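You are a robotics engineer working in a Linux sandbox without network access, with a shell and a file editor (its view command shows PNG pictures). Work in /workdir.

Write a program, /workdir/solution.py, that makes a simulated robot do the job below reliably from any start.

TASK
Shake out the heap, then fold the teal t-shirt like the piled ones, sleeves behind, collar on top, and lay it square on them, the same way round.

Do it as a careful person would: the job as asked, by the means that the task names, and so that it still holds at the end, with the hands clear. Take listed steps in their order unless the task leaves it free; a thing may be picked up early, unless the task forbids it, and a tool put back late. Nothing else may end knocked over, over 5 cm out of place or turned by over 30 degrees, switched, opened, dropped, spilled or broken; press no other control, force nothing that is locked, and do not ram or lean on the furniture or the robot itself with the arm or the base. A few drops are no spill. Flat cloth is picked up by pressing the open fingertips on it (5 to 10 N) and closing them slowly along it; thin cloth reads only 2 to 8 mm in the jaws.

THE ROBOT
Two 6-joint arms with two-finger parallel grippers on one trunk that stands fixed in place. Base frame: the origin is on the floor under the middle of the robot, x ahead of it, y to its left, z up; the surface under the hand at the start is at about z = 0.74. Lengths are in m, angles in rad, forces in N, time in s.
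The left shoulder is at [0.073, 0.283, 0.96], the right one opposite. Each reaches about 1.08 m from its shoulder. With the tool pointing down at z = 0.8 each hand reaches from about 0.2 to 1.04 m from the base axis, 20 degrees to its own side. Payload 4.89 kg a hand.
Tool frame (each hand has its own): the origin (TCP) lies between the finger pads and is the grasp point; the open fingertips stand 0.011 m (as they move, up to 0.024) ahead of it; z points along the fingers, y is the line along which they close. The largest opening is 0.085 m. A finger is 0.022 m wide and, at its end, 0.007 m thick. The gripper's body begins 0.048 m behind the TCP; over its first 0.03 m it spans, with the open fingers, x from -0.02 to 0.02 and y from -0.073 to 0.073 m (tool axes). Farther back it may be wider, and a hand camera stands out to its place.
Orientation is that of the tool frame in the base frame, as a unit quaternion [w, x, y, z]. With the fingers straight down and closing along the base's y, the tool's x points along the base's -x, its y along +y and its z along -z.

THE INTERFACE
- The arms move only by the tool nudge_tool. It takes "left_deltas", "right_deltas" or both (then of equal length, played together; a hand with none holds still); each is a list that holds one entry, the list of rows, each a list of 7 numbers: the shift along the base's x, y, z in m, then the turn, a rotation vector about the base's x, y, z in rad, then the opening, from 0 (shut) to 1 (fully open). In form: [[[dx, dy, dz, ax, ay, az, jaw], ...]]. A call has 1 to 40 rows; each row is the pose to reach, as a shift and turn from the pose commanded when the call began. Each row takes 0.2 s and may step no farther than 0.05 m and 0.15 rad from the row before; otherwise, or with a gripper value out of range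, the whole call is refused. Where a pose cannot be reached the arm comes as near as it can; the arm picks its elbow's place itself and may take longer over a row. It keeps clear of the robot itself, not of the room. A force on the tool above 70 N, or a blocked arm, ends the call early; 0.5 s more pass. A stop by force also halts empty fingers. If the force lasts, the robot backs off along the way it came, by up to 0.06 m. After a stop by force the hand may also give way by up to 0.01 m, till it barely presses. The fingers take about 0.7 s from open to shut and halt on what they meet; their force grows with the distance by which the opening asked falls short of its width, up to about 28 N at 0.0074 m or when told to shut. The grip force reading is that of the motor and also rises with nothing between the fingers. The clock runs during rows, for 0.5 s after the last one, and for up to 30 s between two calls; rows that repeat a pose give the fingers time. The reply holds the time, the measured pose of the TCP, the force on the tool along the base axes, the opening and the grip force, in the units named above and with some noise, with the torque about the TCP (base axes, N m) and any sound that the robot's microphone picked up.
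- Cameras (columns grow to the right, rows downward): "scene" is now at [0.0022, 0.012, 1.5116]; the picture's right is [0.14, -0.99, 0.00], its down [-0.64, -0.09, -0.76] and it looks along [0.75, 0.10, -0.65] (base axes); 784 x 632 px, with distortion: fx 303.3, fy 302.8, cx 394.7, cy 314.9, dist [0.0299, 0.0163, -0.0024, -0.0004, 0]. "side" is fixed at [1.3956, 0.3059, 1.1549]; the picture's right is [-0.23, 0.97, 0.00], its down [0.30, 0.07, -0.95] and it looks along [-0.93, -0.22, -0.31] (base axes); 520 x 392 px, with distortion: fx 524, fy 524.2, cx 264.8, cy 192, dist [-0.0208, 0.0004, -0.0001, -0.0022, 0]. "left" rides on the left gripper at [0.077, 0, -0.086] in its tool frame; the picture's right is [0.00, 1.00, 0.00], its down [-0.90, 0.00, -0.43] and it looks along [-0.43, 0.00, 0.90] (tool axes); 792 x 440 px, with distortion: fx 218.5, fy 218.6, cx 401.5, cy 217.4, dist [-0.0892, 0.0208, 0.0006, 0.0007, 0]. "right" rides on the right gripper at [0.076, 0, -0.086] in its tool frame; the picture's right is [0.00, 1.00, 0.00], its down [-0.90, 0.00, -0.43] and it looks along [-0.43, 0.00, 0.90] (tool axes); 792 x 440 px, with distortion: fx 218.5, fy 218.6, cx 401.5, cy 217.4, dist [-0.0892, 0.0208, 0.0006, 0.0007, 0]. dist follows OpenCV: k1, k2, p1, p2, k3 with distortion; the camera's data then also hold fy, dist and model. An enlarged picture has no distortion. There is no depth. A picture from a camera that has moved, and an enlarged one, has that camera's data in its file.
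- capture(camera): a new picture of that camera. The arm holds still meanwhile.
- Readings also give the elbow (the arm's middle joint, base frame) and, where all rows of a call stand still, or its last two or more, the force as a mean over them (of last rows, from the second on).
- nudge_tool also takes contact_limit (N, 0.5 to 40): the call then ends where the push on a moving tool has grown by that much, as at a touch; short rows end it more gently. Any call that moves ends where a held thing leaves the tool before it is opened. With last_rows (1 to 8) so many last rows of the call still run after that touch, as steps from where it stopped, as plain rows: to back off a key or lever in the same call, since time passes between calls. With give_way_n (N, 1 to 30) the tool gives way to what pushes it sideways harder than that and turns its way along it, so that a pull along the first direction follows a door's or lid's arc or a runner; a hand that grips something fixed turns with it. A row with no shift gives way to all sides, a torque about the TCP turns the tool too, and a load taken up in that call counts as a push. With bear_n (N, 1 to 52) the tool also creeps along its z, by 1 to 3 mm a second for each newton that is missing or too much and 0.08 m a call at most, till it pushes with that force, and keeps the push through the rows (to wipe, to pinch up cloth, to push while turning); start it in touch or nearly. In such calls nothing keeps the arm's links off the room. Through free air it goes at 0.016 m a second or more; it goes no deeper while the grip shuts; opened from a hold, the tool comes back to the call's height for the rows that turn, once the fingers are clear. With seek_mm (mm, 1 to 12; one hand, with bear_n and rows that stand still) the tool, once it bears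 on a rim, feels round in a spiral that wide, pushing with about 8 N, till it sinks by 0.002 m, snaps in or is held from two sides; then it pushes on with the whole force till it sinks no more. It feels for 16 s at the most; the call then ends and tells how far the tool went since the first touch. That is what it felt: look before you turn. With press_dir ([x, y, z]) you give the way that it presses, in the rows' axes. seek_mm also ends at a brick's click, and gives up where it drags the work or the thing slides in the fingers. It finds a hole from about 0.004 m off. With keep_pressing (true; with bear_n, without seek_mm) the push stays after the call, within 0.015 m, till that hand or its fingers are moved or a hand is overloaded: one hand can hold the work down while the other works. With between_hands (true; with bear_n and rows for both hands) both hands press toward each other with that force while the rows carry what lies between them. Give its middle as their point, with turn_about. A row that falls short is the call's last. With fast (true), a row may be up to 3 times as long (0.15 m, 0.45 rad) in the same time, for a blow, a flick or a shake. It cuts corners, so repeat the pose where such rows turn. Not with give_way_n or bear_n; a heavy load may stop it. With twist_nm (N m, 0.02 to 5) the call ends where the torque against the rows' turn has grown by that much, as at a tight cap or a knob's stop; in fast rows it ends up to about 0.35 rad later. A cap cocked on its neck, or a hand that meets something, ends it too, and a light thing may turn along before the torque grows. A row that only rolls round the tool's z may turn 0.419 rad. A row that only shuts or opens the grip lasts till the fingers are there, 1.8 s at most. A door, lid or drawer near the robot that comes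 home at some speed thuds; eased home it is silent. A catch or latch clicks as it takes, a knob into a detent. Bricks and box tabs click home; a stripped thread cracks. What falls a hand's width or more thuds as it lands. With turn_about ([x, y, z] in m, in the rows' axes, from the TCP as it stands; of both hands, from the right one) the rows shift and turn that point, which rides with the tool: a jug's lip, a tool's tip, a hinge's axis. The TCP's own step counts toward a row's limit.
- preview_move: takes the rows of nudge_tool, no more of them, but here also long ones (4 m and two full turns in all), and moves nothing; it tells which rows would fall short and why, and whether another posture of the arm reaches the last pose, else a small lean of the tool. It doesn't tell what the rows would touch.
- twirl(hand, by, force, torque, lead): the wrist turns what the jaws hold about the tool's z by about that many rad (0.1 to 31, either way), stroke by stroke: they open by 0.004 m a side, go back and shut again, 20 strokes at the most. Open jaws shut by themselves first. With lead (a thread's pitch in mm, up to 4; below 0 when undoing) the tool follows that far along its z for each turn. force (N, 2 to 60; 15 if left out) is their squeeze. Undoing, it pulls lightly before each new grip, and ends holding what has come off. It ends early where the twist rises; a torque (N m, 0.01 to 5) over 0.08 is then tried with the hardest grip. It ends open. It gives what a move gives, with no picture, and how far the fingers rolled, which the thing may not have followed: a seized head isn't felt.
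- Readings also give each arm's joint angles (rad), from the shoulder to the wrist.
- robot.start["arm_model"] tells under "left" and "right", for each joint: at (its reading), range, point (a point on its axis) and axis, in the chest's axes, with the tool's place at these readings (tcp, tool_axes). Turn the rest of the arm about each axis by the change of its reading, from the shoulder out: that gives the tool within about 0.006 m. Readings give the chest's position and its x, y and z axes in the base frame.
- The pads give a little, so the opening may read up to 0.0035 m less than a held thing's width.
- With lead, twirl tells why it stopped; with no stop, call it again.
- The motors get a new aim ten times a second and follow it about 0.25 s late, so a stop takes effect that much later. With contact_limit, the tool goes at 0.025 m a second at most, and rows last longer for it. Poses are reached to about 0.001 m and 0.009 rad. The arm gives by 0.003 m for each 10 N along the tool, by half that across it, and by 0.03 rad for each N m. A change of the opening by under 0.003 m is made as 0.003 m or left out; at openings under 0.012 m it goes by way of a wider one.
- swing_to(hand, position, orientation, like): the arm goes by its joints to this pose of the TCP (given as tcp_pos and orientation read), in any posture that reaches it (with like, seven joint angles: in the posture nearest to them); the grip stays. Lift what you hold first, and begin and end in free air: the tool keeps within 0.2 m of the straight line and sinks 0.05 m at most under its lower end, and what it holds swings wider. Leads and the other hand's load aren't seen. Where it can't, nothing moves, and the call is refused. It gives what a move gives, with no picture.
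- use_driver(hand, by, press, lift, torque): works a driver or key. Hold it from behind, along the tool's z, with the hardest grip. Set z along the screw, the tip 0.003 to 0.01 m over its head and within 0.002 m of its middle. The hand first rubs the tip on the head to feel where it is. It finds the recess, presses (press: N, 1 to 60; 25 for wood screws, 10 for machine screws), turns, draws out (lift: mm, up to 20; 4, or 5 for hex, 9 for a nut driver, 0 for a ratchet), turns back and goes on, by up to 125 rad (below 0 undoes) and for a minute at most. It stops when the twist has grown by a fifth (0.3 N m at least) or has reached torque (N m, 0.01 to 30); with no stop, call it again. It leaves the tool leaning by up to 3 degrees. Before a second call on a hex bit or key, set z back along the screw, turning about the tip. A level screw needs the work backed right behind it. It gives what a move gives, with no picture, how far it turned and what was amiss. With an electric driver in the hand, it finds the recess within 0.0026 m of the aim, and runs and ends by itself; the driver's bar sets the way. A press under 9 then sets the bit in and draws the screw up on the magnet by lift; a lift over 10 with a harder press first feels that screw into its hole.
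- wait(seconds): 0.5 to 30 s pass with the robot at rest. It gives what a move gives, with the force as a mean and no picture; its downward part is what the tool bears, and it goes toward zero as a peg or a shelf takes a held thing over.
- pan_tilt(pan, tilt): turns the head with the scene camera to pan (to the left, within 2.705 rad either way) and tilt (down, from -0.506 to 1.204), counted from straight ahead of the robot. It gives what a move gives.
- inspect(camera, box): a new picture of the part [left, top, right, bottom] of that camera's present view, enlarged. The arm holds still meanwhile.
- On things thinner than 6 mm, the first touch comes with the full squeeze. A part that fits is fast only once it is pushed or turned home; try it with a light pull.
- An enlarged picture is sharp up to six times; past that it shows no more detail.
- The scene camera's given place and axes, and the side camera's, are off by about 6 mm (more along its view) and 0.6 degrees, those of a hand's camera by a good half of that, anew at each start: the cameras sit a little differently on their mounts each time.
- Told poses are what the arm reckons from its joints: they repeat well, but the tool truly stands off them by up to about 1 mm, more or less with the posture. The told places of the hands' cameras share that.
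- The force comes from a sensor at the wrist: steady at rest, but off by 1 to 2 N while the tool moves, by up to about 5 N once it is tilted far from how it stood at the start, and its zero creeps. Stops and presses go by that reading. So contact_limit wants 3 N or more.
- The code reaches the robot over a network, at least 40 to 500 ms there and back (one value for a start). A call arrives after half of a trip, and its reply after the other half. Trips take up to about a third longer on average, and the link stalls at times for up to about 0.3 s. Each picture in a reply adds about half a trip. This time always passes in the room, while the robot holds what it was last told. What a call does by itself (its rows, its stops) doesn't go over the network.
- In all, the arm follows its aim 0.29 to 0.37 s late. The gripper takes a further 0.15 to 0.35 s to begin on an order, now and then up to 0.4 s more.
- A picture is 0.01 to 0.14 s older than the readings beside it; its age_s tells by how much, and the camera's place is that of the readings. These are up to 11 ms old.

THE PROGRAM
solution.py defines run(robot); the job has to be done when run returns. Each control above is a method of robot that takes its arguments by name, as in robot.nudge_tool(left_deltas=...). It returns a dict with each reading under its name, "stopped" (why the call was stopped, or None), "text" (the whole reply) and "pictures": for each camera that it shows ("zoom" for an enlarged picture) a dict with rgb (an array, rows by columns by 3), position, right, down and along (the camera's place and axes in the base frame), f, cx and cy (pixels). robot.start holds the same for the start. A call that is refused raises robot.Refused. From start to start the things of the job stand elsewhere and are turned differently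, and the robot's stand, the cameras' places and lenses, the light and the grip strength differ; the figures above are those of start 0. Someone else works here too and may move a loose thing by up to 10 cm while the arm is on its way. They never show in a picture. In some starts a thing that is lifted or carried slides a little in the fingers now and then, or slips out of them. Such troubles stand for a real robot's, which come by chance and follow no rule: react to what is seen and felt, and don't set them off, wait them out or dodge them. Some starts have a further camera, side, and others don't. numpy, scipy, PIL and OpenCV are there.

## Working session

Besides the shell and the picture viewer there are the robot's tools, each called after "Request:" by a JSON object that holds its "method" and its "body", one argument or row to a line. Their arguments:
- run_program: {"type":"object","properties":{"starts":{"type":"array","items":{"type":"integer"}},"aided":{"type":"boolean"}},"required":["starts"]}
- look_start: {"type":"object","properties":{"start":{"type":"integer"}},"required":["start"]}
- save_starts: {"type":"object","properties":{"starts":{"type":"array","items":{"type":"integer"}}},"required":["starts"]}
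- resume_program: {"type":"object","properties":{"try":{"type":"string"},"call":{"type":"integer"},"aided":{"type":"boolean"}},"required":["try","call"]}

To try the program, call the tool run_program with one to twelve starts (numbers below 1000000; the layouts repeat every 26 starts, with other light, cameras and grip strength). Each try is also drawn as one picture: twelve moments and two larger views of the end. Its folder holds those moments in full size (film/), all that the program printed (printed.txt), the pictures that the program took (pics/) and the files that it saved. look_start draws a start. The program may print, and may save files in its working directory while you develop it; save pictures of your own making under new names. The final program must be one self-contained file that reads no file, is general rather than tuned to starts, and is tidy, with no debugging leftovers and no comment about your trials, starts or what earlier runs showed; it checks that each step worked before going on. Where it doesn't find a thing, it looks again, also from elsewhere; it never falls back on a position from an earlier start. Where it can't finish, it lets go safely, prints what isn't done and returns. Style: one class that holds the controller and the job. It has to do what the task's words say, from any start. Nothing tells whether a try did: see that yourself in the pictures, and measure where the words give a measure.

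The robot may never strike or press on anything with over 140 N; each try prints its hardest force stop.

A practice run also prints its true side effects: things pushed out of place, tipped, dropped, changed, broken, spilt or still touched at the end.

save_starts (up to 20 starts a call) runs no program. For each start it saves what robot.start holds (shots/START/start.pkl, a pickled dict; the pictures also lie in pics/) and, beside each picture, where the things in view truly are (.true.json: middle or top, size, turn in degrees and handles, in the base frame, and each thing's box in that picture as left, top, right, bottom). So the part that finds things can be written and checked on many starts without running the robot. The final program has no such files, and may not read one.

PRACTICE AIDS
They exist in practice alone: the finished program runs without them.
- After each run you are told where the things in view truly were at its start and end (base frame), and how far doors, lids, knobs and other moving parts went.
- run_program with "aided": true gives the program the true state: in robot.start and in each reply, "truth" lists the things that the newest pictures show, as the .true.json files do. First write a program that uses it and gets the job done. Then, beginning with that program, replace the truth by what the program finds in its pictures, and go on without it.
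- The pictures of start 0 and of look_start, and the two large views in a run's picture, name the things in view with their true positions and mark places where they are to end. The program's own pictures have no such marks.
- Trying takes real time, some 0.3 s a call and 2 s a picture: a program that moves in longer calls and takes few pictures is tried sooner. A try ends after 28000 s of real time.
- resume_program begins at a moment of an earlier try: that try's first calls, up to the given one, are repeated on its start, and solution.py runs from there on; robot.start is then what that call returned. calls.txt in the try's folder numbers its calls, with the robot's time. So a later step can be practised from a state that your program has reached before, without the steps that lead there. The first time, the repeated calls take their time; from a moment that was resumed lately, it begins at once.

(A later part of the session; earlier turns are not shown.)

```bash
cd /workdir; sed -n 850,1251p dev/core.py; cat dev/dbg.py
```

```text
    def stretch(self, held):
        """Widens the span by what creases may have hidden, so that the cloth hangs taut."""
        self.span += 0.005 + np.clip(norm(held["left"] - held["right"]) - self.span, 0, 0.02)

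    def pair(self, middle, height, line, rise=0.0):
        """Poses that hold the cloth taut at a height, the line from the right hand to the left at an angle."""
        splay = SPLAY * (self.span < 0.25)
        half = np.sqrt(self.span ** 2 - rise ** 2) / 2
        return {h: self.aim(h, middle + SIDE[h] * half * heading(line), height + SIDE[h] * rise / 2,
                            self.twist[h] + line, -SIDE[h] * splay * heading(line), 0.0) for h in HANDS}

    def lift_both(self, poses, middle, height, line, speed=0.45, first=0.1):
        """Legs that lift the cloth and turn it on the way to a place."""
        start, turn = self.take_both(poses)
        legs = [(self.pair(start, first, turn), 0.25)]
        count = 1 + int(abs(line - turn) / 0.3)
        for share in np.arange(1, count + 1) / count:
            legs.append((self.pair(start + share * (middle - start), first + share * (height - first), turn + share * (line - turn)), speed))
        return legs

    def shake(self, poses, times, depth=0.09):
        return [({h: self.raised(p, -depth) for h, p in poses.items()}, 0.7), (poses, 0.7)] * times

    # --------------------------------------------------------------- shaking out

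    def grab_heap(self, mask):
        """Takes a fold from the top of the heap; each new attempt reaches deeper."""
        xy = self.cells[np.unravel_index(self.distance_from(~mask).argmax(), GRID)]
        hand = min(HANDS, key=lambda h: max(norm(xy - self.arms[h]["base"][:2]), 0.95))
        pose = self.aim(hand, xy, 0.06 - 0.015 * self.grabs, jaw=1.0)
        self.grabs += 1
        self.move(*self.transit({hand: self.raised(pose, 0.13), OTHER[hand]: self.aside(OTHER[hand], pose)}), ({hand: pose}, 0.3),
                  ({hand: self.raised(pose, -0.006, 0)}, 0.1, 3), ({hand: self.raised(pose, 0, 0)}, 0.1, 3))
        self.check_grip([hand])
        return hand

    def pinch_corner(self, mask, fit, corners):
        """Pinches a corner to unfold the shirt from; by choice a clean one of the hem.

        The hand is chosen so that the print comes up and the collar lies to a side where there is room to fold.
        """
        rim = self.rim(mask)[::4]
        shares = np.array([self.cloth_share(mask, p, 0.05) for p in rim])
        tips = shares == ndimage.minimum_filter1d(shares, 13, mode="wrap")
        places = [(p, 5 + 10 * abs(share - 0.25), None, None) for p, share in zip(rim[tips], shares[tips])]
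        places += [(p, 4 * (1 - clean) + 1.5 * (kind == "sleeve"), kind, "left" if (side > 0) == fit["front"] else "right")
                   for (kind, side), (p, clean) in corners.items()]
        options = []
        for corner, doubt, kind, suited in places:
            for hand in HANDS:
                cost, pose = self.pinch_pose(hand, *self.corner_grip(mask, corner), CORNER_JAW, 1.5)
                collar_hand = OTHER[hand] if kind == "hem" else hand
                cramped = 4 * (not self.strip_sites(1, collar_hand)) + self.dead_ends[collar_hand] if kind else 2
                if pose is not None:
                    options.append((cost + doubt + cramped + 2 * (hand != suited) + self.chance.random(), hand, pose))
        if not options:
            return self.pinch_middle(self.spot, 0.0)
        hand, pose = self.cheapest(options)
        self.pinch({hand: pose})
        return hand

    def pinch_middle(self, xy, level):
        options = [(*self.pinch_pose(hand, xy, 0.0, CORNER_JAW, 1.5, level), hand) for hand in HANDS]
        pose, hand = self.cheapest(options)
        if pose is None:
            raise RuntimeError("the shirt is out of reach")
        self.pinch({hand: pose})
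        return hand

    def draw_out(self, hand, length):
        """Shakes the shirt from one hand and draws it out along the table; the other hand pinches its far end.

        Tells whether the two grips are far enough apart to be opposite corners; if not, the first hand lets go.
        """
        other, sign = OTHER[hand], SIDE[hand]
        place, turn, _ = self.sites([(-0.04, 0), (0.04, 0), (0.11, -sign * length), (-0.11, -sign * length)],
                                    {hand: [(0, 0, 1.0), (0, -sign * (length + 0.04), 0.99)],
                                     other: [(0, -sign * t, 0.93) for t in (length, 0.4, 0.25)]})[0]
        back = -sign * across(heading(turn))
        pose = self.pose(hand)
        lifted = self.aim(hand, pose[:2], max(pose[2] - self.table_z, 0.12 + 0.25 * (self.sample(self.off_pile, pose) < 0)), pose[3])
        top = self.aim(hand, place + back * (length + 0.04), length + 0.05)
        self.move(({hand: lifted, other: self.aside(other, pose, top)}, 0.5), ({hand: top}, 0.5),
                  *self.shake({hand: top}, 2), ({}, 0.5),
                  ({hand: self.aim(hand, place + back * 0.13, 0.11)}, 0.45), ({hand: self.aim(hand, place, 0.04)}, 0.3))
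        self.check_grip([hand])
        self.look(place + back * (length - 0.1), [other], apart=0.0)
        shirt = self.find_shirt()
        if not shirt:
            raise RuntimeError("the shirt is not in sight")
        points = self.cells[shirt[0]]
        xy, closing = self.corner_grip(shirt[0], points[np.argmax(norm(points - place))])
        pose = self.pinch_pose(other, xy, closing, CORNER_JAW, 1.5)[1]
        if pose is None:
            raise RuntimeError("the shirt's end is out of reach")
        opposite = norm(xy - place) > 0.45
        if not opposite:
            self.move(*self.release({hand: self.pose(hand)}, 0.9))
        self.pinch({other: pose})
        return opposite

    def open_diagonal(self):
        """Shakes the shirt by two opposite corners and lays it down, its free sleeve toward the robot."""
        poses = {h: self.pose(h) for h in HANDS}
        half = norm(poses["left"][:2] - poses["right"][:2]) / 2
        place, turn, _ = self.sites([(0, half), (-0.35, 0.17), (-0.35, -0.17), (0, -half)],
                                    {h: [(0, SIDE[h] * half, 1.0), (-0.3, SIDE[h] * half, 1.03), (-0.3, -SIDE[h] * 0.13, 0.98)]
                                     for h in HANDS})[0]
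        ahead, line = heading(turn), turn + np.pi / 2
        legs = self.lift_both(poses, place - 0.36 * ahead, 0.42, line)
        self.span += 0.012
        top = self.pair(place - 0.36 * ahead, 0.45, line)
        self.put_down([*legs, (top, 0.3), *self.shake(top, 3), ({}, 0.5), (self.pair(place - 0.1 * ahead, 0.1, line), 0.4),
                       (self.pair(place, 0.035, line), 0.25)], place - 0.14 * ahead)

    def unfold(self, hand, length=0.55):
        """Passes the shirt from hand to hand by its far end until they hold opposite corners, and lays it open."""
        self.grabs, self.spreads, self.refolds = 3, 0, 0
        for _ in range(4):
            if self.draw_out(hand, length):
                return self.open_diagonal()
            hand, length = OTHER[hand], 0.55
        self.move(*self.release({hand: self.pose(hand)}, 0.7))

    def spread(self, *plan):
        self.spreads += 1
        self.carry(*plan)

    def plan_spread(self, mask, fit, corners):
        """Pinches on the root of the sleeve and the hem corner of one side."""
        for root in (SLEEVE_ROOT, SLEEVE_ROOT + 0.03, SLEEVE_ROOT - 0.04):
            options = []
            for side in (1, -1):
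                shoulder = self.edge_grip(mask, fit, side * root, True)
                if shoulder and ("hem", side) in corners:
                    corner, clean = corners["hem", side]
                    hem = (*self.corner_grip(mask, corner), (HEM + [-0.016, 0.016]) * [np.sign(shoulder[2][0]), 1])
                    for cost, poses, held in self.plan_hold([shoulder, hem], CORNER_JAW, 1.0):
                        options += [(cost - 2 * clean - 30 * min(margin, 0.03), poses, legs, spot)
                                    for margin, legs, spot in islice(self.spreadings(poses, held), 1)]
            if options:
                return self.cheapest(options)
        if corners:
            self.dead_ends["left" if fit["axes"][1, 1] > 0 else "right"] += 1
        return None

    def spreadings(self, poses, held):
        """The ways to shake the shirt by one side and lay it out print up, with the fold line of that side within reach."""
        way, sleeve_hand = self.hang_of(held)
        side, depth = np.sign(held["left"][0]), SLEEVE_ROOT + SLEEVE[0]
        folds = {h: (side * HALF_STRIP, -0.03 if h == sleeve_hand else -0.435) for h in HANDS}
        reaches = {h: [(*self.as_held(held, held[h]), 1.0), (way * 0.3, SIDE[h] * 0.18, 1.06), (*self.as_held(held, folds[h]), 0.91)]
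                   for h in HANDS}
        body = np.c_[side * np.minimum(side * OUTLINE[:, 0], SLEEVE_ROOT + 0.02), OUTLINE[:, 1]]
        for place, turn, margin in self.sites(self.as_held(held, body), reaches):
            grips = [(place + self.as_held(held, p) @ axes_at(turn), turn, p) for p in folds.values()]
            if margin < -0.015 or not any(self.strip_sites(*self.hang_of(hold[2])) for hold in self.plan_hold(grips, FOLD_JAW)):
                continue
            ahead, line = way * heading(turn), turn + np.pi / 2
            far = max(d for d in np.arange(0.1, depth + 0.02, 0.02) if d < 0.11 or (place + d * ahead)[0] > 0.38 and all(
                0.3 < norm(place + d * ahead + SIDE[h] * 0.18 * heading(line) - self.arms[h]["base"][:2]) < 1.0 for h in HANDS))
            start = place + (far - FLING) * ahead
            legs = self.lift_both(poses, start, depth + 0.05, line)
            self.stretch(held)
            rise = SIDE[sleeve_hand] * self.span * np.sin(TILT)
            top = self.pair(start, depth + 0.11, line, rise)
            speed = 0.74 if FLING else 0.4
            legs += [(top, 0.3), *self.shake(top, 2), ({}, 0.5, 3),
                     (self.pair(place + far * ahead, depth + (0.09 if FLING else 0.03), line, rise), speed),
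                     (self.pair(place + 0.1 * ahead, 0.12, line, rise), speed), (self.pair(place, 0.035, line), 0.3)]
            if self.gap_on(legs, poses) > 0.012:
                yield margin, legs, place + 0.2 * ahead

    # ------------------------------------------------------------------- folding

    def plan_side_fold(self, mask, fit, corners):
        """Pinches on the fold line of one side, at the shoulder and at the hem."""
        options = []
        for side in (1, -1):
            grips = [self.edge_grip(mask, fit, side * (HALF_STRIP - BULGE), top) for top in (True, False)]
            if all(grips) and ("hem", side) in corners:
                options += self.side_options(grips, 0.0, -4 * corners["hem", side][1])
        return self.cheapest(options)

    def plan_refold(self, strip):
        """Pinches on both ends of a side fold that lies right, to fold the other side anew."""
        options = []
        for side in (1, -1):
            ends = np.array([strip["collar"] - 0.04, strip["hem"] + 0.02])
            edge = np.polyval(strip["edges"][side], ends)
            error = np.abs(side * edge - HALF_STRIP).max()
            if error < 0.016 and strip["ragged"][side] < 0.015:
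                grips = [(strip["mark"] + (a, b - side * INSET) @ strip["axes"], angle_of(strip["axes"][1]),
                          (-side * (abs(b) - BULGE), a + PRINT[1])) for a, b in zip(ends, edge)]
                options += self.side_options(grips, 0.003, 200 * error)
        return self.cheapest(options)

    def side_options(self, grips, level, doubt):
        return [(cost + doubt - 30 * min(margin, 0.03), -np.sign(held["left"][0]), poses, legs, spot)
                for cost, poses, held in self.plan_hold(grips, FOLD_JAW, level=level)
                for margin, legs, spot in islice(self.side_foldings(poses, held), 1)]

    def strip_sites(self, way, collar_hand):
        """The sites for the held side's fold from which both hands can take the strip on to the pile."""
        key = way, collar_hand

        def works(place, turn, margin):
            middle = place + way * (HALF_STRIP - 0.02) * heading(turn)
            strip = self.ideal_strip(middle, turn + SIDE[collar_hand] * np.pi / 2, TOP_HALF, HALF_STRIP)
            return margin > -0.01 and self.plan_half_fold(strip, 0.004, gap=0.018)

        if key not in self.known_sites:
            near, far = -way * 0.025, way * (2 * HALF_STRIP + 0.015)
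            reaches = {h: [(0, SIDE[h] * 0.2, 0.98), (far, SIDE[h] * 0.2, 1.03),
                           (way * (HALF_STRIP - 0.02) + (-0.085 if h == collar_hand else 0.085), 0, 0.96)] for h in HANDS}
            sites = self.sites([(near, 0.24), (far, 0.24), (far, -0.24), (near, -0.24)], reaches, -SIDE[collar_hand] * 0.5)
            self.known_sites[key] = list(islice((site for site in sites if works(*site)), 6))
        return self.known_sites[key]

    def side_foldings(self, poses, held):
        """The ways to lift the shirt by one side's fold line and lay it down over its other side."""
        way, collar_hand = self.hang_of(held)
        grip = abs(held["left"][0] + held["right"][0]) / 2
        width = grip + HALF_STRIP + FAR - self.far_error
        far, height = width + REVERSE, grip + SLEEVE[0] + 0.04
        for end, turn, margin in self.strip_sites(way, collar_hand):
            ahead, line = way * heading(turn), turn + np.pi / 2
            place, slanted = end + PULL * ahead, line - way * SIDE[collar_hand] * SLANT / 0.4
            legs = self.lift_both(poses, place + REVERSE * ahead, height, slanted)
            self.stretch(held)
            top = self.pair(place + REVERSE * ahead, height, slanted)
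            arc = [(self.pair(place + a * far * ahead, z * width + 0.02 * (1 - z), line), 0.18)
                   for a, z in ((0.52, 0.76), (0.24, 0.47), (0.08, 0.21))]
            legs += [(top, 0.3), *self.shake(top, 1, 0.04), ({}, 0.5, 4), (self.pair(place + far * ahead, width, slanted), 0.18),
                     ({}, 0.1), *arc, (self.pair(place, 0.034, line), 0.12), (self.pair(end, 0.032, line), 0.08)]
            if self.gap_on(legs, poses) > 0.012:
                yield margin, legs, place + grip * ahead

    @staticmethod
    def ideal_strip(mark, turn, collar, half):
        return dict(mark=mark, axes=axes_at(turn), collar=collar, edges={s: np.array([0, s * half]) for s in (1, -1)})

    def fold_sides(self, side, *plan):
        self.held_side = side
        self.carry(*plan)

    def is_neat(self, strip):
        """Whether both side folds are straight and where they belong; later strips are judged more mildly."""
        allowed = 0.014 + 0.002 * self.strips
        return (np.abs(strip["widths"] - 2 * HALF_STRIP).max() < allowed + 0.004
                and abs(strip["offset"]) < allowed and max(strip["ragged"].values()) < allowed)

    def line_on_pile(self, held):
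        return np.pi / 2 + wrap(self.pile["turn"] - (held["right"][0] < held["left"][0]) * np.pi)

    def plan_half_fold(self, strip, level, inset=0.0, gap=0.0):
        """Pinches on both side folds, lifts the shirt so that it hangs in half, and lays it on the pile collar first."""
        along = strip["collar"] - TOP_HALF + inset
        facing = angle_of(strip["axes"][0] + strip["axes"][1] * (strip["edges"][1][0] + strip["edges"][-1][0]) / 2)
        grips = [(strip["mark"] + (along, np.polyval(strip["edges"][s], along) - s * HALF_INSET) @ strip["axes"],
                  facing, (-s * 0.08, MIDDLE[1])) for s in (1, -1)]
        collar, top = heading(self.pile["turn"]), self.pile["top"] - self.table_z
        fold = self.pile["middle"] - collar * (TOP_HALF / 2 - 0.028)
        options = []
        for cost, poses, held in self.plan_hold(grips, FOLD_JAW, level=level, line=self.line_on_pile, gap=gap):
            line = self.line_on_pile(held)
            legs = self.lay_legs(poses, fold, collar, top, line)
            if self.gap_on(legs, poses) > gap:
                options.append((cost, poses, legs, self.pile["middle"]))
        return self.cheapest(options)

    def lay_legs(self, poses, fold, collar, top, line):
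        """Legs that lay the halved shirt on the pile; it is swung ahead if the hands cannot get over the pile's far edge."""
        def at(ahead, height):
            return self.pair(fold + ahead * collar, top + height, line)

        self.take_both(poses)
        far = next((d for d in np.arange(TOP_HALF + DRAG, 0, -0.01)
                    if all(self.solve(h, p)[0] > 0.004 for h, p in at(d, TOP_HALF).items())), 0)
        swing = far < TOP_HALF - 0.03
        start = far - 0.29 * swing
        legs = self.lift_both(poses, fold + start * collar, top + TOP_HALF + 0.06, line, 0.35, TOP_HALF + 0.11)
        self.span += HALF_TAUT
        legs.append((at(start, TOP_HALF + 0.06), 0.2, 4))
        if swing:
            legs += [(at(far, TOP_HALF + 0.05), 0.74), (at(far, TOP_HALF - 0.06), 0.74), (at(0.6 * far, 0.11), 0.5)]
        else:
            legs.append((at(far, TOP_HALF), 0.15))
        return [*legs, (at(0.04, 0.06), 0.18), (at(0, 0.034), 0.12)]

    def square_up(self, along, half, jaw):
        """Pats both sides of the shirt on the pile in to a half width."""
        collar, top = heading(self.pile["turn"]), self.pile["top"] - self.table_z
        line = np.pi / 2 + wrap(self.pile["turn"], np.pi)
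        options = []
        for line in (line, line + np.pi * np.sign(np.pi / 2 - line)):
            def at(half, height):
                poses = {}
                for h in HANDS:
                    out = SIDE[h] * heading(line)
                    xy = self.pile["middle"] + along * collar + (half + 0.013) * out
                    ahead = self.bearing(h, xy)
                    poses[h] = self.aim(h, xy, top + height, ahead + wrap(angle_of(-out) - ahead), -SPLAY * out, jaw)
                return poses
            if abs(line - np.pi / 2) < 1.9:
                legs = [(at(half + 0.045, 0.1), 0.5), (at(half + 0.045, 0.028), 0.25), (at(half, 0.028), 0.08), ({}, 0.1, 2),
                        (at(half + 0.025, 0.03), 0.1), (at(half + 0.03, 0.12), 0.4)]
                options.append((-self.clearance(legs[2][0]), legs))
        gap, legs = min(options, key=lambda o: o[0])
        if gap < -0.005:
            self.move(*self.transit(legs[0][0]), *legs[1:])

    def stack(self, strip, plan):
        """Folds the strip in half onto the pile and checks how it lies; takes it off again if it cannot be put right."""
        level = self.pile["top"] - self.table_z
        for _ in range(3):
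            self.carry(*plan)
            lie = self.on_pile(strip)
            if lie is None:
                break
            shift, jut = lie
            if np.abs(shift).max() < 0.022 and jut.max() < 0.026:
                return True
            middle = self.pile["middle"] + shift @ axes_at(self.pile["turn"])
            plan = self.plan_half_fold(self.ideal_strip(middle, self.pile["turn"], TOP_HALF / 2, strip["widths"].mean() / 2),
                                       level + 0.012, 0.02)
            if not plan or (jut - np.array([shift, -shift]).clip(0)).max() > 0.02:
                break
        self.unfold(self.pinch_middle(self.pile["middle"], level + 0.012))
        return False

    # ------------------------------------------------------------------- the job

    def step(self):
        """Looks at the shirt and does what it needs next; tells whether the job is done."""
        shirt = self.locate()
        if not shirt:
            self.unfold(self.pinch_middle(self.pile["middle"], self.pile["top"] - self.table_z + 0.005))
            return False
        mask, motif = shirt
        if self.grabs < 3:
            self.unfold(self.grab_heap(mask), 0.4)
            return False
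        strip = self.held_side and self.as_strip(mask, motif)
        if strip:
            if self.is_neat(strip):
                self.measure_pile(self.pile["middle"], self.pile["top"])
                plan = self.plan_half_fold(strip, 0.004)
                if plan:
                    return self.stack(strip, plan)
            self.strips += 1
            far = -self.held_side * np.polyval(strip["edges"][-self.held_side], -0.06)
            self.far_error += 0.7 * np.clip(far - HALF_STRIP, -0.02, 0.02)
            plan = self.refolds < 2 and self.plan_refold(strip)
            if plan:
                self.refolds += 1
                self.fold_sides(*plan)
                return False
        fit = self.fit(mask, motif)
        known = fit["explained"] > 0.48 and fit["outside"] < 0.12 and not strip
        corners = self.free_corners(mask, fit) if known else {}
        self.opened = max(self.opened, fit["open"] * known)
        flat = fit["front"] and fit["open"] > 0.75 and self.opened > (0.85 if self.spreads < 2 else 0.8)
        fold = flat and self.plan_side_fold(mask, fit, corners)
        spread = not fold and self.spreads < 3 and self.plan_spread(mask, fit, corners)
        if fold:
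            self.fold_sides(*fold)
        elif spread:
            self.spread(*spread)
        else:
            self.unfold(self.pinch_corner(mask, fit, corners))
        return False

    def recover(self):
        """Goes on with a hand that still carries the shirt; else lets go."""
        for hand in HANDS:
            if self.holds(hand) and self.pose(hand)[2] > self.table_z + 0.15:
                with suppress(*self.troubles):
                    self.move(({OTHER[hand]: self.raised(self.pose(OTHER[hand]), 0.004, 0.7)}, 0.1, 4))
                    return self.unfold(hand)
                break
        self.let_go()

    def run(self):
        setbacks, trouble = 0, "the time is up"
        while self.state["clock"] < TIME_ALLOWED and setbacks < 8:
            try:
                if self.pile is None:
                    self.survey()
                if self.step():
                    print("The t-shirt is shaken out, folded and lies on the pile.")
                    return
                setbacks = 0
            except self.troubles as error:
                setbacks, trouble = setbacks + 1, error
                self.recover()
        self.let_go()
        print(f"Not done: the t-shirt does not lie folded on the pile ({trouble if setbacks else 'the time is up'}).")


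def run(robot):
    ShirtFolder(robot).run()
import time, json, pickle, sys, traceback
import core
from core import *
class Dbg(ShirtFolder):
    """Development logging."""
    def log(self,*a):
        with open('log.txt','a') as f: print(*a,file=f)
    def call(self,name,**k):
        t=time.time(); cpu=time.process_time()-getattr(self,'cpu',0)
        try: r=super().call(name,**k)
        except self.robot.Refused as e:
            self.log('  REFUSED',name,e); raise
        self.cpu=time.process_time()
        self.ncall=getattr(self,'ncall',0)+1
        if r.get('truth'): self.truth=r['truth']
        if 'left_tcp_pos' in r:
            n=len((k.get('left_deltas') or k.get('right_deltas') or [[]])[0])
            opt={a:b for a,b in k.items() if 'deltas' not in a and a!='fast' and name!='swing_to'}
            self.log(f"  [{self.ncall}] {name[:5]} n={n} {opt or ''} cpu {cpu:.1f} real {time.time()-t:.0f} t={r['clock']}",' | '.join(f"{h[0]} {np.round(r[h+'_tcp_pos'],3).tolist()} w{r[h+'_grip_width']} F{np.round(r[h+'_contact_force']).astype(int).tolist()}" for h in HANDS))
            for l in r['text'].split('\n'):
                if l and not any(l.startswith(x) for x in('left_','right_','clock','chest','head','left joints','right joints')): self.log('      !',l[:250])
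        return r
    def shirt_truth(self):
        for t in getattr(self,'truth',None) or self.robot.start.get('truth',[]):
            if t['name']=='teal t-shirt': return t
    def note(self,name=None,mask=None,pts=(),motif=None,lines=(),text=None,cameras=(),z=None):
        np.set_printoptions(precision=3,suppress=True,linewidth=300,legacy='1.25')
        if text is not None:
            if isinstance(text,dict): text={k:(np.round(np.asarray(v,float),3).tolist() if not isinstance(v,dict) else {a:np.round(b,3).tolist() for a,b in v.items()}) for k,v in text.items()}
            self.log(name or '',str(text).replace('\n','').replace('array',''))
        if name is None: return
        self.nshow=getattr(self,'nshow',0)+1
        for c in cameras:
            if c in self.robot.start['pictures'] or c=='scene':
                cv2.imwrite(f'c{self.nshow:02d}_{name}_{c}.png',self.call('capture',camera=c)['pictures'][c]['rgb'][:,:,::-1])
        t=self.shirt_truth()
        if t: self.log('   truth',name,'open',t['lies_open'],t['own_corners'],t['neck'],'top',t['top_z'],'corners',t['corners'])
        pickle.dump(dict(name=name,pictures=self.pictures,truth=getattr(self,'truth',None),state={k:v for k,v in self.state.items() if k!='pictures'},jaw=self.jaw,pile=self.pile,
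             mask=None if mask is None else np.packbits(mask),motif=None if motif is None else np.packbits(motif),pts=pts,lines=lines,z=z or (self.pile['z'] if name=='pile' else 0.744)),open(f'd{self.nshow:02d}_{name}.pkl','wb'))
        if name=='pile': np.savez_compressed('table.npz',table=self.table.astype(np.float16),clutter=self.clutter)
    last=''
    def measure_pile(self,*a):
        super().measure_pile(*a); self.note('pile',lines=[self.outline_of(self.pile)],text=self.pile)
        self.log('   truth pile',[(t['centre'],t['yaw']) for t in getattr(self,'truth',None) or [] if t['name'].startswith('folded')])
    def find_shirt(self):
        r=super().find_shirt()
        if r and sys._getframe(1).f_code.co_name=='draw_out': self.note('line',r[0],[],r[1])
        return r
    def grab_heap(self,mask):
        self.note('heap',mask); return super().grab_heap(mask)
    def fit(self,mask,motif):
        f=super().fit(mask,motif); c=self.free_corners(mask,f)
        self.note('fit'+self.last,mask,[p[0] for p in c.values()],motif,lines=[f['origin']+OUTLINE@f['axes']],text=dict(f,clean={k[0][0]+str(k[1]):v[1] for k,v in c.items()})); self.last=''
        return f
    def as_strip(self,mask,motif):
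        s=super().as_strip(mask,motif)
        if s:
            n=self.held_side; e=lambda side:side*np.polyval(s['edges'][side],[s['collar']-0.04,0,s['hem']+0.02])
            self.note('strip'+self.last,mask,[],motif,text=dict(s,near=e(n),far=e(-n),far_error=self.far_error),cameras=('side',)); self.last=''
        return s
    def on_pile(self,strip):
        r=super().on_pile(strip)
        self.note('end',cameras=('side',),z=self.pile['top']+0.012,lines=[self.outline_of(self.pile)],text=dict(shift=r[0],jut=r[1]) if r else 'none')
        self.log('   truth pile',[(t['centre'],t['yaw']) for t in getattr(self,'truth',None) or [] if t['name'].startswith('folded')])
        return r
    def plan_hold(self,*a,**k):
        r=super().plan_hold(*a,**k)
        if not hasattr(self,'helds'): self.helds={}
        for c,p,h in r: self.helds[id(p)]=(p,h)
        return r
    def spread(self,poses,*a):
        held=self.helds[id(poses)][1]; self.last='-sp'+('' if self.as_held(held,MIDDLE)[0]>0 else 'A'); self.log('SPREAD',self.last,held); return super().spread(poses,*a)
    def fold_sides(self,side,poses,*a):
        held=self.helds[id(poses)][1]; self.last='-side'+('' if self.as_held(held,MIDDLE)[0]>0 else 'A'); self.log('SIDEFOLD',self.last,held,poses); return super().fold_sides(side,poses,*a)
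    def open_diagonal(self):
        self.last='-dg'; self.log('DIAG',round(norm(self.pose('left')[:2]-self.pose('right')[:2]),3)); return super().open_diagonal()
    def recover(self):
        self.note(text=('trouble',sys.exc_info()[1])); return super().recover()
def which_start(robot):
    import os
    return int(os.getcwd().split('start')[-1].split('_')[0].split('/')[0])
class Proxy:
    def __init__(s,robot,start): s.r=robot; s.start=start
    def __getattr__(s,n): return getattr(s.r,n)
def resumed(cls,robot,folder,dump):
    """A controller in the state of an earlier try's dump."""
    import glob
    n=int(folder.split('start')[-1].split('_')[0]); base=pickle.load(open(f'/workdir/shots/{n%26}/start.pkl','rb'))
    b=cls(Proxy(robot,base)); d=pickle.load(open(glob.glob(f'/workdir/runs/{folder}/d{dump:02d}_*.pkl')[0],'rb'))
    t=np.load(f'/workdir/runs/{folder}/table.npz'); b.table=t['table'].astype(float); b.clutter=t['clutter']
    b.set_pile(d['pile']); b.pictures=d['pictures']; b.jaw=d['jaw']; b.truth=d['truth']; b.grabs=3; b.opened=1
    b.state=robot.start if 'left_tcp_pos' in robot.start else d['state']
    if d['mask'] is not None: b.find_shirt()
    return b
def run_number():
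    import os
    return int(os.path.basename(os.getcwd()).split('_')[0])
```

```bash
cd /workdir/tools; cat t_pack.py; echo ------; cat t_strip.py; echo ------; cat synth.py; echo -----; cat all4.sh; echo ----; cat show.py; echo; cat ../runs/008_start0/solution.py; cat ../solution.py
```

```text
from offline import *
# t_pack.py globs... : packet measures in the true pile's axes
ims=[]
for f in [f for g in sys.argv[1:] for f in sorted(glob.glob(g))]:
    b,d=load(f)
    if not d.get('pile') or not d['truth']: continue
    P=[t for t in d['truth'] if t['name'].startswith('folded')]; S=[t for t in d['truth'] if t['name']=='teal t-shirt']
    if not P or not S: continue
    P=max(P,key=lambda t:t['centre'][2]); S=S[0]; c=np.array(P['centre'][:2]); A=axes_at(np.radians(P['yaw']+90))
    loc=lambda p:(np.array(p)[...,:2]-c)@A.T
    cs=loc(S['corners']); cs=cs[np.argsort(cs[:,0])]; fold=cs[:2][np.argsort(cs[:2,1])]; op=cs[2:][np.argsort(cs[2:,1])]; own=loc(S['own_corners'])
    if np.abs(cs).max()>0.2: continue
    mm=lambda a:np.round(np.array(a)*1000).astype(int).tolist()
    print(f.split('runs/')[1][:-4].replace('start',''),'fold',mm(fold),'open',mm(op),'W',mm([np.ptp(fold[:,1]),np.ptp(op[:,1])]),'L',mm(np.ptp(cs[:,0])),'hem',mm(own[:2]),'slv',mm(own[2:]),'neck',mm(loc(S['neck'])),'top',mm(S['top_z']-0.781))
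    ims.append(draw(b,0.795,lines=[c+np.array([[1,1],[1,-1],[-1,-1],[-1,1]])*[.122,.1075]@A],truth=d['truth'],centre=c,half=0.18,scale=2.2,label=f.split('runs/')[1][:-4].replace('start','')))
    n=ims[-1].shape[0]; im=cv2.warpAffine(ims[-1],cv2.getRotationMatrix2D((n/2,n/2),-(P['yaw']+90),1),(n,n)); cv2.putText(im,f.split('runs/')[1][:-4].replace('start',''),(3,n-5),0,.5,(255,255,0),1); ims[-1]=im
sheet([ims])
------
from offline import *
import re
# t_strip.py globs... : the strip's edges from where the hands let go, and true corners in the strip's axes
for f in [f for g in sys.argv[1:] for f in sorted(glob.glob(g))]:
    b,d=load(f); un=lambda m:np.unpackbits(m)[:GRID[0]*GRID[1]].reshape(GRID)>0
    s=b.as_strip(un(d['mask']),un(d['motif']))
    if not s: continue
    rows=[(float(m[0]),np.array(eval(m[1])),float(m[2]),np.array(eval(m[3]))) for m in re.findall(r"t=([\d.]+) l (\[.*?\]) w([\d.]+) F.*?r (\[.*?\])",open(os.path.dirname(f)+'/log.txt').read())]
    r=[r for r in rows if r[0]<d['state']['clock'] and r[2]<0.012][-1]
    loc=lambda p:(np.array(p)[...,:2]-s['mark'])@s['axes'].T
    H=loc([r[1],r[3]]); H=H[np.argsort(-H[:,0])]; n=int(np.sign(H[:,1].mean())); e=lambda k:np.polyval(s['edges'][k],H[:,0])
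    T=[t for t in d['truth'] if t['name']=='teal t-shirt'][0]; mm=lambda a:np.round(np.array(a)*1000).astype(int).tolist()
    own=loc(T['own_corners'])*[1,n]
    print(f.split('runs/')[1][:-4].replace('start',''),'near',mm(n*e(n)),'far',mm(-n*e(-n)),'behind',mm(n*(e(n)-H[:,1])),'far from hands',mm(n*(H[:,1]-e(-n))),'span',mm(norm(H[0]-H[1])),'ends',mm([s['collar'],s['hem']]),'hem',mm(sorted(own[:2,1])),'slv',mm(own[2:]),'neck',mm(loc(T['neck'])*[1,n]),'top',mm(T['top_z']-.74))
------
"""Runs the stages on ideal cloth shapes; reports reach and clearance along all paths."""
from offline import *
from mock import Mock
import traceback, core
sys.path.insert(0,'/workdir')
Base=ShirtFolder
if os.environ.get('EXP'):
    import solution; Base=solution.Exp
def rigid(src,dst):
    a=angle_of(dst[1]-dst[0])-angle_of(src[1]-src[0]); R=axes_at(a)
    return lambda p:(np.asarray(p)-src.mean(0))@R+dst.mean(0)
VASE=np.array([(-0.015,-0.095),(0.015,-0.095),(0.04,-0.16),(0.04,-0.215),(-0.04,-0.215),(-0.04,-0.16)])
class S(Base):
    stage='heap'
    def log(s,*a): pass
    def note(s,*a,**k): pass
    def call(s,*a,**k): return ShirtFolder.call(s,*a,**k)
    def photo(s,c): return None
    def track_pile(s): pass
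    def pinch_corner(s,*a):
        h=super().pinch_corner(*a); p=s.pose(h)[:2]; c=min(a[2].items(),key=lambda kv:norm(kv[1][0]-p)); (kind,side)=c[0]
        s.out.append('CORNER'+h[0]+kind[0]); s.BACK=h!=('left' if (side>0)==(s.vase is not None) else 'right'); s.FLIP=1 if (h=='left')==(kind=='hem') else -1; return h
    def measure_pile(s,*a): s.look(s.pile['middle'],apart=0.13,height=0.3)
    def on_pile(s,strip): s.look(s.pile['middle'],apart=0.13,height=0.33); return np.zeros(2),np.zeros((2,2))
    def recover(s): s.out.append('TROUBLE '+str(sys.exc_info()[1])); raise KeyError
    def route(s,legs,start=None):
        if sys._getframe(1).f_code.co_name!='move': return super().route(legs,start)
        paths=super().route(legs); n=max(map(len,paths.values()))
        sp=min(s.solve(h,p)[0] for h,ps in paths.items() for p in ps); cl=min(s.clearance({h:paths[h][k] for h in paths}) for k in range(n))
        f=sys._getframe(2); f=f.f_back if f.f_code.co_name in('put_down',) else f
        if sp<-0.012 or cl<0.012: s.out.append(f'<<{f.f_code.co_name} reach {sp:.3f} clear {cl:.3f} L{sys._getframe(2).f_lineno}>>')
        return paths
    def find_shirt(s):
        mo=np.zeros(GRID,bool)
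        if s.stage=='heap': m=norm(s.cells-s.heap)<0.09
        elif s.stage=='line': m=s.fill(s.line); s.drawn.append(([s.line],(120,120,120)))
        else: m=np.any([s.fill(p) for p in s.polys],0); mo=s.fill(s.vase) if s.vase is not None else mo; s.drawn.append((s.polys,s.col))
        s.spot=s.cells[m].mean(0); return m,mo
    def look(s,spot,hands=HANDS,*a,**k):
        if len(hands)==1:
            p=s.pose(OTHER[hands[0]])[:2]; d=unit(spot-p); l=0.3 if s.stage=='heap' else 0.55; s.stage='line'
            s.line=np.array([p+across(d)*0.02,p+d*(l-0.1)+across(d)*0.06,p+d*l,p+d*(l-0.1)-across(d)*0.06,p-across(d)*0.02])
        super().look(spot,hands,*a,**k)
    def put_down(s,legs,*a):
        s.end=np.array([legs[-1][0][h][:2] for h in HANDS if h in legs[-1][0]]); super().put_down(legs,*a)
    def open_diagonal(s):
        r=super().open_diagonal(); s.stage='flat'; s.out.append('diag'); s.col=(255,0,255)
        for m in(1,-1):
            O=OUTLINE*[m,1]; src=np.array([HEM*[-m,1]+[m*0.018,0.018],SLEEVE*[m,1]-[m*0.02,0.01]]); H=s.end[::s.FLIP]; T=rigid(src,H); P=T(O)
            n=across(unit(s.end[0]-s.end[1]))
            if (T(SLEEVE*[-m,1])-H[0])@n>0: break
        side=(P-H[0])@n; s.polys=[P-np.minimum(side,0)[:,None]*n,P-2*np.minimum(side,0)[:,None]*n]
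        s.vase=None if s.BACK else T(VASE); return r
    def put(s,held,poly):
        T=rigid(np.array([held[h] for h in HANDS]),s.end); s.polys=[T(poly)]; s.vase=T(VASE)
    def plan_hold(s,*a,**k):
        r=super().plan_hold(*a,**k)
        for c,p,h in r: s.helds[id(p)]=(p,h)
        return r
    def spread(s,poses,*a):
        held=s.helds[id(poses)][1]; super().spread(poses,*a); k=np.sign(held['left'][0]); s.put(held,np.c_[k*np.minimum(k*OUTLINE[:,0],0.195),OUTLINE[:,1]]); s.out.append('spread'+'A'*int(s.as_held(held,MIDDLE)[0]<0)); s.col=(0,0,255)
    def fold_sides(s,side,poses,*a):
        held=s.helds[id(poses)][1]; super().fold_sides(side,poses,*a); w=0.105; s.put(held,[(w,-0.017),(0.05,0.01),(-0.05,0.01),(-w,-0.017),(-w,-0.45),(w,-0.45)]); s.out.append('side'+'A'*int(s.as_held(held,MIDDLE)[0]<0)); s.col=(255,255,0)
    def stack(s,*a):
        s.out.append('lay'); r=super().stack(*a); t=s.state['clock']; s.square_up(0.06,0.105,0.7); s.out.append('pat'*(s.state['clock']>t)); return r
S.BACK=bool(os.environ.get('BACK')); S.FLIP=-1 if os.environ.get('FLIP') else 1
if __name__=='__main__':
  ims=[]; core.TIME_ALLOWED=200
  for n in map(int,sys.argv[1:] or range(26)):
    b=folder(n,S); b.robot=Mock(n); b.troubles=(RuntimeError,Mock.Refused); b.heap=b.spot=L[n]['heap']; b.out=[]; b.drawn=[]; b.helds={}; t0=time.time()
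    try: b.run()
    except KeyError: pass
    except Exception: traceback.print_exc()
    print(n,round(b.state['clock']),f'cpu{time.time()-t0:.0f}',' '.join(b.out)[:700],flush=True)
    im=np.full((*GRID,3),40,np.uint8); im[b.table>0]=(190,160,120); im[b.off_pile<0]=(40,130,120)
    for polys,col in b.drawn: cv2.polylines(im,[np.round(b.to_cell(p)[:,::-1]).astype(np.int32) for p in polys],True,col,3)
    im=cv2.resize(np.ascontiguousarray(im[440::-1,800:100:-1]),None,fx=0.45,fy=0.45,interpolation=cv2.INTER_AREA); cv2.putText(im,str(n),(3,15),0,.6,(255,255,255),2); ims.append(im)
  sheet([ims],os.environ.get('OUT','a'))
-----
S="${@:-1 5 6 11 17 23}"
(OUT=a python synth.py $S; FLIP=1 OUT=b python synth.py $S) | grep -v "^The t-shirt" > /tmp/s1.txt 2>&1 &
(BACK=1 OUT=c python synth.py $S; BACK=1 FLIP=1 OUT=d python synth.py $S) | grep -v "^The t-shirt" > /tmp/s2.txt 2>&1; wait; cat /tmp/s1.txt /tmp/s2.txt
python -c "
import cv2,numpy as np; cv2.imwrite('../view/a.png',np.vstack([cv2.imread(f'../view/{n}.png') for n in 'abcd']))"
----
from offline import *
# show.py RUN starts... : top views of all dumped stages
run=sys.argv[1]; rows=[]
for s in sys.argv[2:]:
    ims=[]
    for f in sorted(glob.glob(f'/workdir/runs/{run}_start{s}/d*.pkl')):
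        n=f.split('_')[-1][:-4]
        if n in os.environ.get('SKIP','survey pile heap line').split(): continue
        b,d=load(f); un=lambda m:None if m is None else np.unpackbits(m)[:GRID[0]*GRID[1]].reshape(GRID)>0
        ims.append(draw(b,d['z'],un(d['mask']),un(d['motif']),d['pts'],d['lines'],d['truth'],label=f"{s} {os.path.basename(f)[:-4]} t{d['state']['clock']:.0f}",half=0.33 if n not in('end','pile','packet') else 0.165,scale=0.88 if n not in('end','pile','packet') else 1.76))
    if ims: rows.append(ims)
sheet(rows)

import sys
sys.path.insert(0, '/workdir/dev')
from dbg import *
V = {9: dict(), 35: dict(WIPE=0.03), 0: dict(PULL=0.03), 2: dict(FLING=0.2, HALF_TAUT=0.016), 5: dict(WIPE=0.03, INSET=0.02), 6: dict(),
     10: dict(PULL=0.03, INSET=0.02, HALF_TAUT=0.016), 11: dict(FLING=0.2, INSET=0.005), 13: dict(WIPE=0.03, HALF_INSET=0.012), 17: dict(PULL=0.03, HALF_INSET=0.012),
     20: dict(FLING=0.2, WIPE=0.03, PULL=0.0), 23: dict(HALF_TAUT=0.016)}
class Exp(Dbg):
    cycle = 0
    def is_neat(self, strip):
        neat = super().is_neat(strip); self.log('NEAT', neat)
        return self.cycle > 0 or self.refolds > 0 or not self.plan_refold(strip)
    def stack(self, strip, plan):
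        self.cycle += 1
        self.carry(*plan); self.on_pile(strip)
        self.log('PAT'); self.square_up(0.06, 0.105, 0.7); self.on_pile(strip)
        if self.state['clock'] > 165: return True
        self.unfold(self.pinch_middle(self.pile["middle"], self.pile["top"] - self.table_z + 0.012))
        return False
def run(robot):
    d = Exp(robot); n = which_start(robot)
    core.TIME_ALLOWED = 240
    for k, v in V[n].items(): setattr(core, k, v)
    d.log(V[n])
    try:
        d.run()
    except Exception:
        d.log(traceback.format_exc()); print(traceback.format_exc()[-600:])
import sys
sys.path.insert(0, '/workdir/dev')
from dbg import *
V = {9: dict(HALF_INSET=0.04, SPLAY=0.3), 10: dict(HALF_INSET=0.055, SPLAY=0.35)}
def run(robot):
    n = run_number(); d = resumed(Dbg, robot, '008_start0', 9)
    for k, v in V[n].items(): setattr(core, k, v)
    d.log(V[n], list(robot.start))
    strip = d.as_strip(*d.find_shirt()) if 0 else ShirtFolder.as_strip(d, *d.find_shirt())
    d.carry(*d.plan_half_fold(strip, 0.004)); d.on_pile(strip)
```

```bash
cd /workdir/runs; ls 008_start0 008_start0/pics | head -80; cat 008_start0/printed.txt | head; cat /workdir/shots/0/pics/*scene*.true.json | head -60
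```

```text
008_start0:
c08_strip-side_side.png
c09_strip-sideA_side.png
c11_end_side.png
c12_end_side.png
calls.txt
d01_pile.pkl
d02_heap.pkl
d03_line.pkl
d04_line.pkl
d05_fit-dg.pkl
d06_fit-sp.pkl
d07_fit-spA.pkl
d08_strip-side.pkl
d09_strip-sideA.pkl
d10_pile.pkl
d11_end.pkl
d12_end.pkl
d13_line.pkl
d14_line.pkl
d15_line.pkl
d16_line.pkl
d17_fit.pkl
d18_line.pkl
film
film.png
log.txt
pics
printed.txt
solution.py
table.npz

008_start0/pics:
000_left.json
000_left.png
000_right.json
000_right.png
000_scene.json
000_scene.png
000_side.json
000_side.png
001_scene.json
001_scene.png
003_left.json
003_left.png
004_right.json
004_right.png
005_scene.json
005_scene.png
007_left.json
007_left.png
008_right.json
008_right.png
009_scene.json
009_scene.png
015_left.json
015_left.png
016_right.json
016_right.png
017_scene.json
017_scene.png
022_right.json
022_right.png
023_scene.json
023_scene.png
031_left.json
031_left.png
032_scene.json
032_scene.png
039_left.json
039_left.png
040_right.json
040_right.png
041_scene.json
041_scene.png
049_left.json
049_left.png
050_right.json
050_right.png
051_scene.json
Not done: the t-shirt does not lie folded on the pile (the time is up).
{"time_s": 0.0, "things": [{"name": "teal t-shirt", "centre": [0.842, 0.139, 0.775], "corners": [[0.759, 0.238, 0.743], [0.817, 0.028, 0.749], [0.928, 0.051, 0.744], [0.905, 0.209, 0.75]], "top_z": 0.869, "own_corners": [[0.767, 0.169, 0.742], [0.849, 0.164, 0.741], [0.829, 0.04, 0.741], [0.807, 0.227, 0.743]], "lies_open": 0.18, "neck": [0.915, 0.062, 0.742], "box": [361, 291, 422, 341]}, {"name": "folded teal t-shirt", "centre": [0.67, -0.169, 0.771], "size": [0.215, 0.244, 0.021], "yaw": -85.0, "tilt": 0, "foot_top_z": [0.761, 0.781], "box": [445, 335, 519, 394]}, {"name": "folded teal t-shirt", "centre":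 [0.683, -0.161, 0.75], "size": [0.215, 0.244, 0.021], "yaw": -88.0, "tilt": 0, "foot_top_z": [0.738, 0.762], "box": [443, 338, 514, 396]}]}
```

```bash
cd /workdir/tools; python t_strip.py '../runs/008_start*/d*strip*.pkl'; python t_pack.py '../runs/00[9]_start0/d*end*.pkl' '../runs/010_start0/d*end*.pkl' '../runs/008_start[0-2]/d*end*.pkl'
```

```text
008_0/d08_strip-side near [89, 90] far [108, 115] behind [12, 9] far from hands [185, 195] span 411 ends [172, -305] hem [-61, 44] slv [[58, -69], [59, 8]] neck [161, 12] top 25
008_0/d09_strip-sideA near [97, 102] far [104, 102] behind [21, 10] far from hands [180, 195] span 423 ends [172, -307] hem [-63, 53] slv [[57, 43], [78, -29]] neck [163, -13] top 24
008_10/d08_strip-side near [94, 98] far [126, 116] behind [18, 22] far from hands [202, 193] span 412 ends [177, -289] hem [-59, 90] slv [[66, -59], [38, -20]] neck [163, -9] top 36
008_10/d09_strip-side near [85, 89] far [152, 136] behind [26, 32] far from hands [211, 194] span 411 ends [179, -291] hem [-98, 62] slv [[73, -72], [49, -63]] neck [167, -6] top 45
008_13/d07_strip-side near [79, 91] far [124, 122] behind [7, 14] far from hands [195, 199] span 412 ends [170, -302] hem [-93, 30] slv [[72, -78], [40, -23]] neck [160, -2] top 26
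008_17/d12_strip-side near [96, 94] far [138, 123] behind [16, 19] far from hands [218, 199] span 412 ends [182, -295] hem [-69, 25] slv [[86, -30], [57, -10]] neck [176, 3] top 25
008_17/d13_strip-side near [90, 78] far [153, 126] behind [23, 18] far from hands [219, 186] span 422 ends [183, -297] hem [-68, 21] slv [[93, -39], [66, -36]] neck [178, 0] top 26
008_17/d14_strip near [89, 78] far [153, 126] behind [22, 18] far from hands [220, 186] span 422 ends [183, -297] hem [-68, 21] slv [[94, -39], [67, -36]] neck [179, 0] top 26
008_17/d15_strip near [89, 77] far [153, 125] behind [22, 17] far from hands [220, 185] span 422 ends [183, -297] hem [-69, 21] slv [[93, -38], [66, -35]] neck [178, 1] top 26
008_2/d07_strip-side near [70, 80] far [146, 141] behind [12, 9] far from hands [205, 212] span 412 ends [167, -303] hem [-121, 10] slv [[75, -100], [37, -55]] neck [156, -16] top 34
008_20/d08_strip-side near [78, 86] far [121, 116] behind [8, 11] far from hands [191, 191] span 418 ends [173, -307] hem [-95, 57] slv [[78, -83], [56, -20]] neck [163, -9] top 34
008_35/d07_strip-side near [81, 96] far [121, 117] behind [9, 12] far from hands [194, 201] span 413 ends [172, -304] hem [-100, 10] slv [[48, 8], [86, -68]] neck [164, -7] top 28
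008_5/d08_strip-side near [84, 92] far [111, 109] behind [-1, 7] far from hands [196, 194] span 412 ends [176, -306] hem [-65, 31] slv [[90, -56], [65, 23]] neck [175, 0] top 23
008_5/d09_strip-sideA near [87, 97] far [118, 129] behind [17, 24] far from hands [188, 202] span 429 ends [177, -305] hem [-94, 56] slv [[81, -2], [86, -50]] neck [178, 2] top 24
008_9/d07_strip-side near [90, 101] far [121, 114] behind [14, 17] far from hands [197, 198] span 414 ends [178, -299] hem [-98, 48] slv [[49, 15], [74, -63]] neck [167, -2] top 33
008_9/d08_strip-side near [84, 85] far [137, 122] behind [17, 18] far from hands [204, 189] span 422 ends [179, -301] hem [-96, 12] slv [[63, -15], [88, -67]] neck [167, 3] top 29
009_0/d01_end fold [[-111, -111], [-112, 93]] open [[114, -117], [106, 116]] W [204, 234] L 227 hem [[107, 67], [120, -83]] slv [[39, -23], [55, -9]] neck [115, -24] top 35
010_0/d01_end fold [[-115, -115], [-111, 94]] open [[119, -109], [104, 107]] W [209, 216] L 234 hem [[102, 57], [122, -106]] slv [[41, -40], [50, -15]] neck [115, -29] top 33
008_0/d11_end fold [[-112, -113], [-109, 97]] open [[119, -111], [102, 122]] W [210, 232] L 231 hem [[108, 73], [124, -94]] slv [[38, 2], [67, -8]] neck [116, -20] top 32
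008_0/d12_end fold [[-112, -113], [-109, 97]] open [[119, -111], [110, 112]] W [210, 223] L 231 hem [[108, 73], [124, -94]] slv [[38, 2], [67, -8]] neck [116, -20] top 32
008_2/d09_end fold [[-108, -114], [-108, 109]] open [[110, -138], [100, 106]] W [223, 244] L 218 hem [[100, 105], [108, -97]] slv [[92, 8], [55, 113]] neck [126, -17] top 32
008_2/d10_end fold [[-108, -113], [-109, 109]] open [[110, -136], [100, 105]] W [222, 241] L 219 hem [[99, 105], [108, -97]] slv [[92, 8], [54, 114]] neck [126, -17] top 33
(316, 1896, 3)
```

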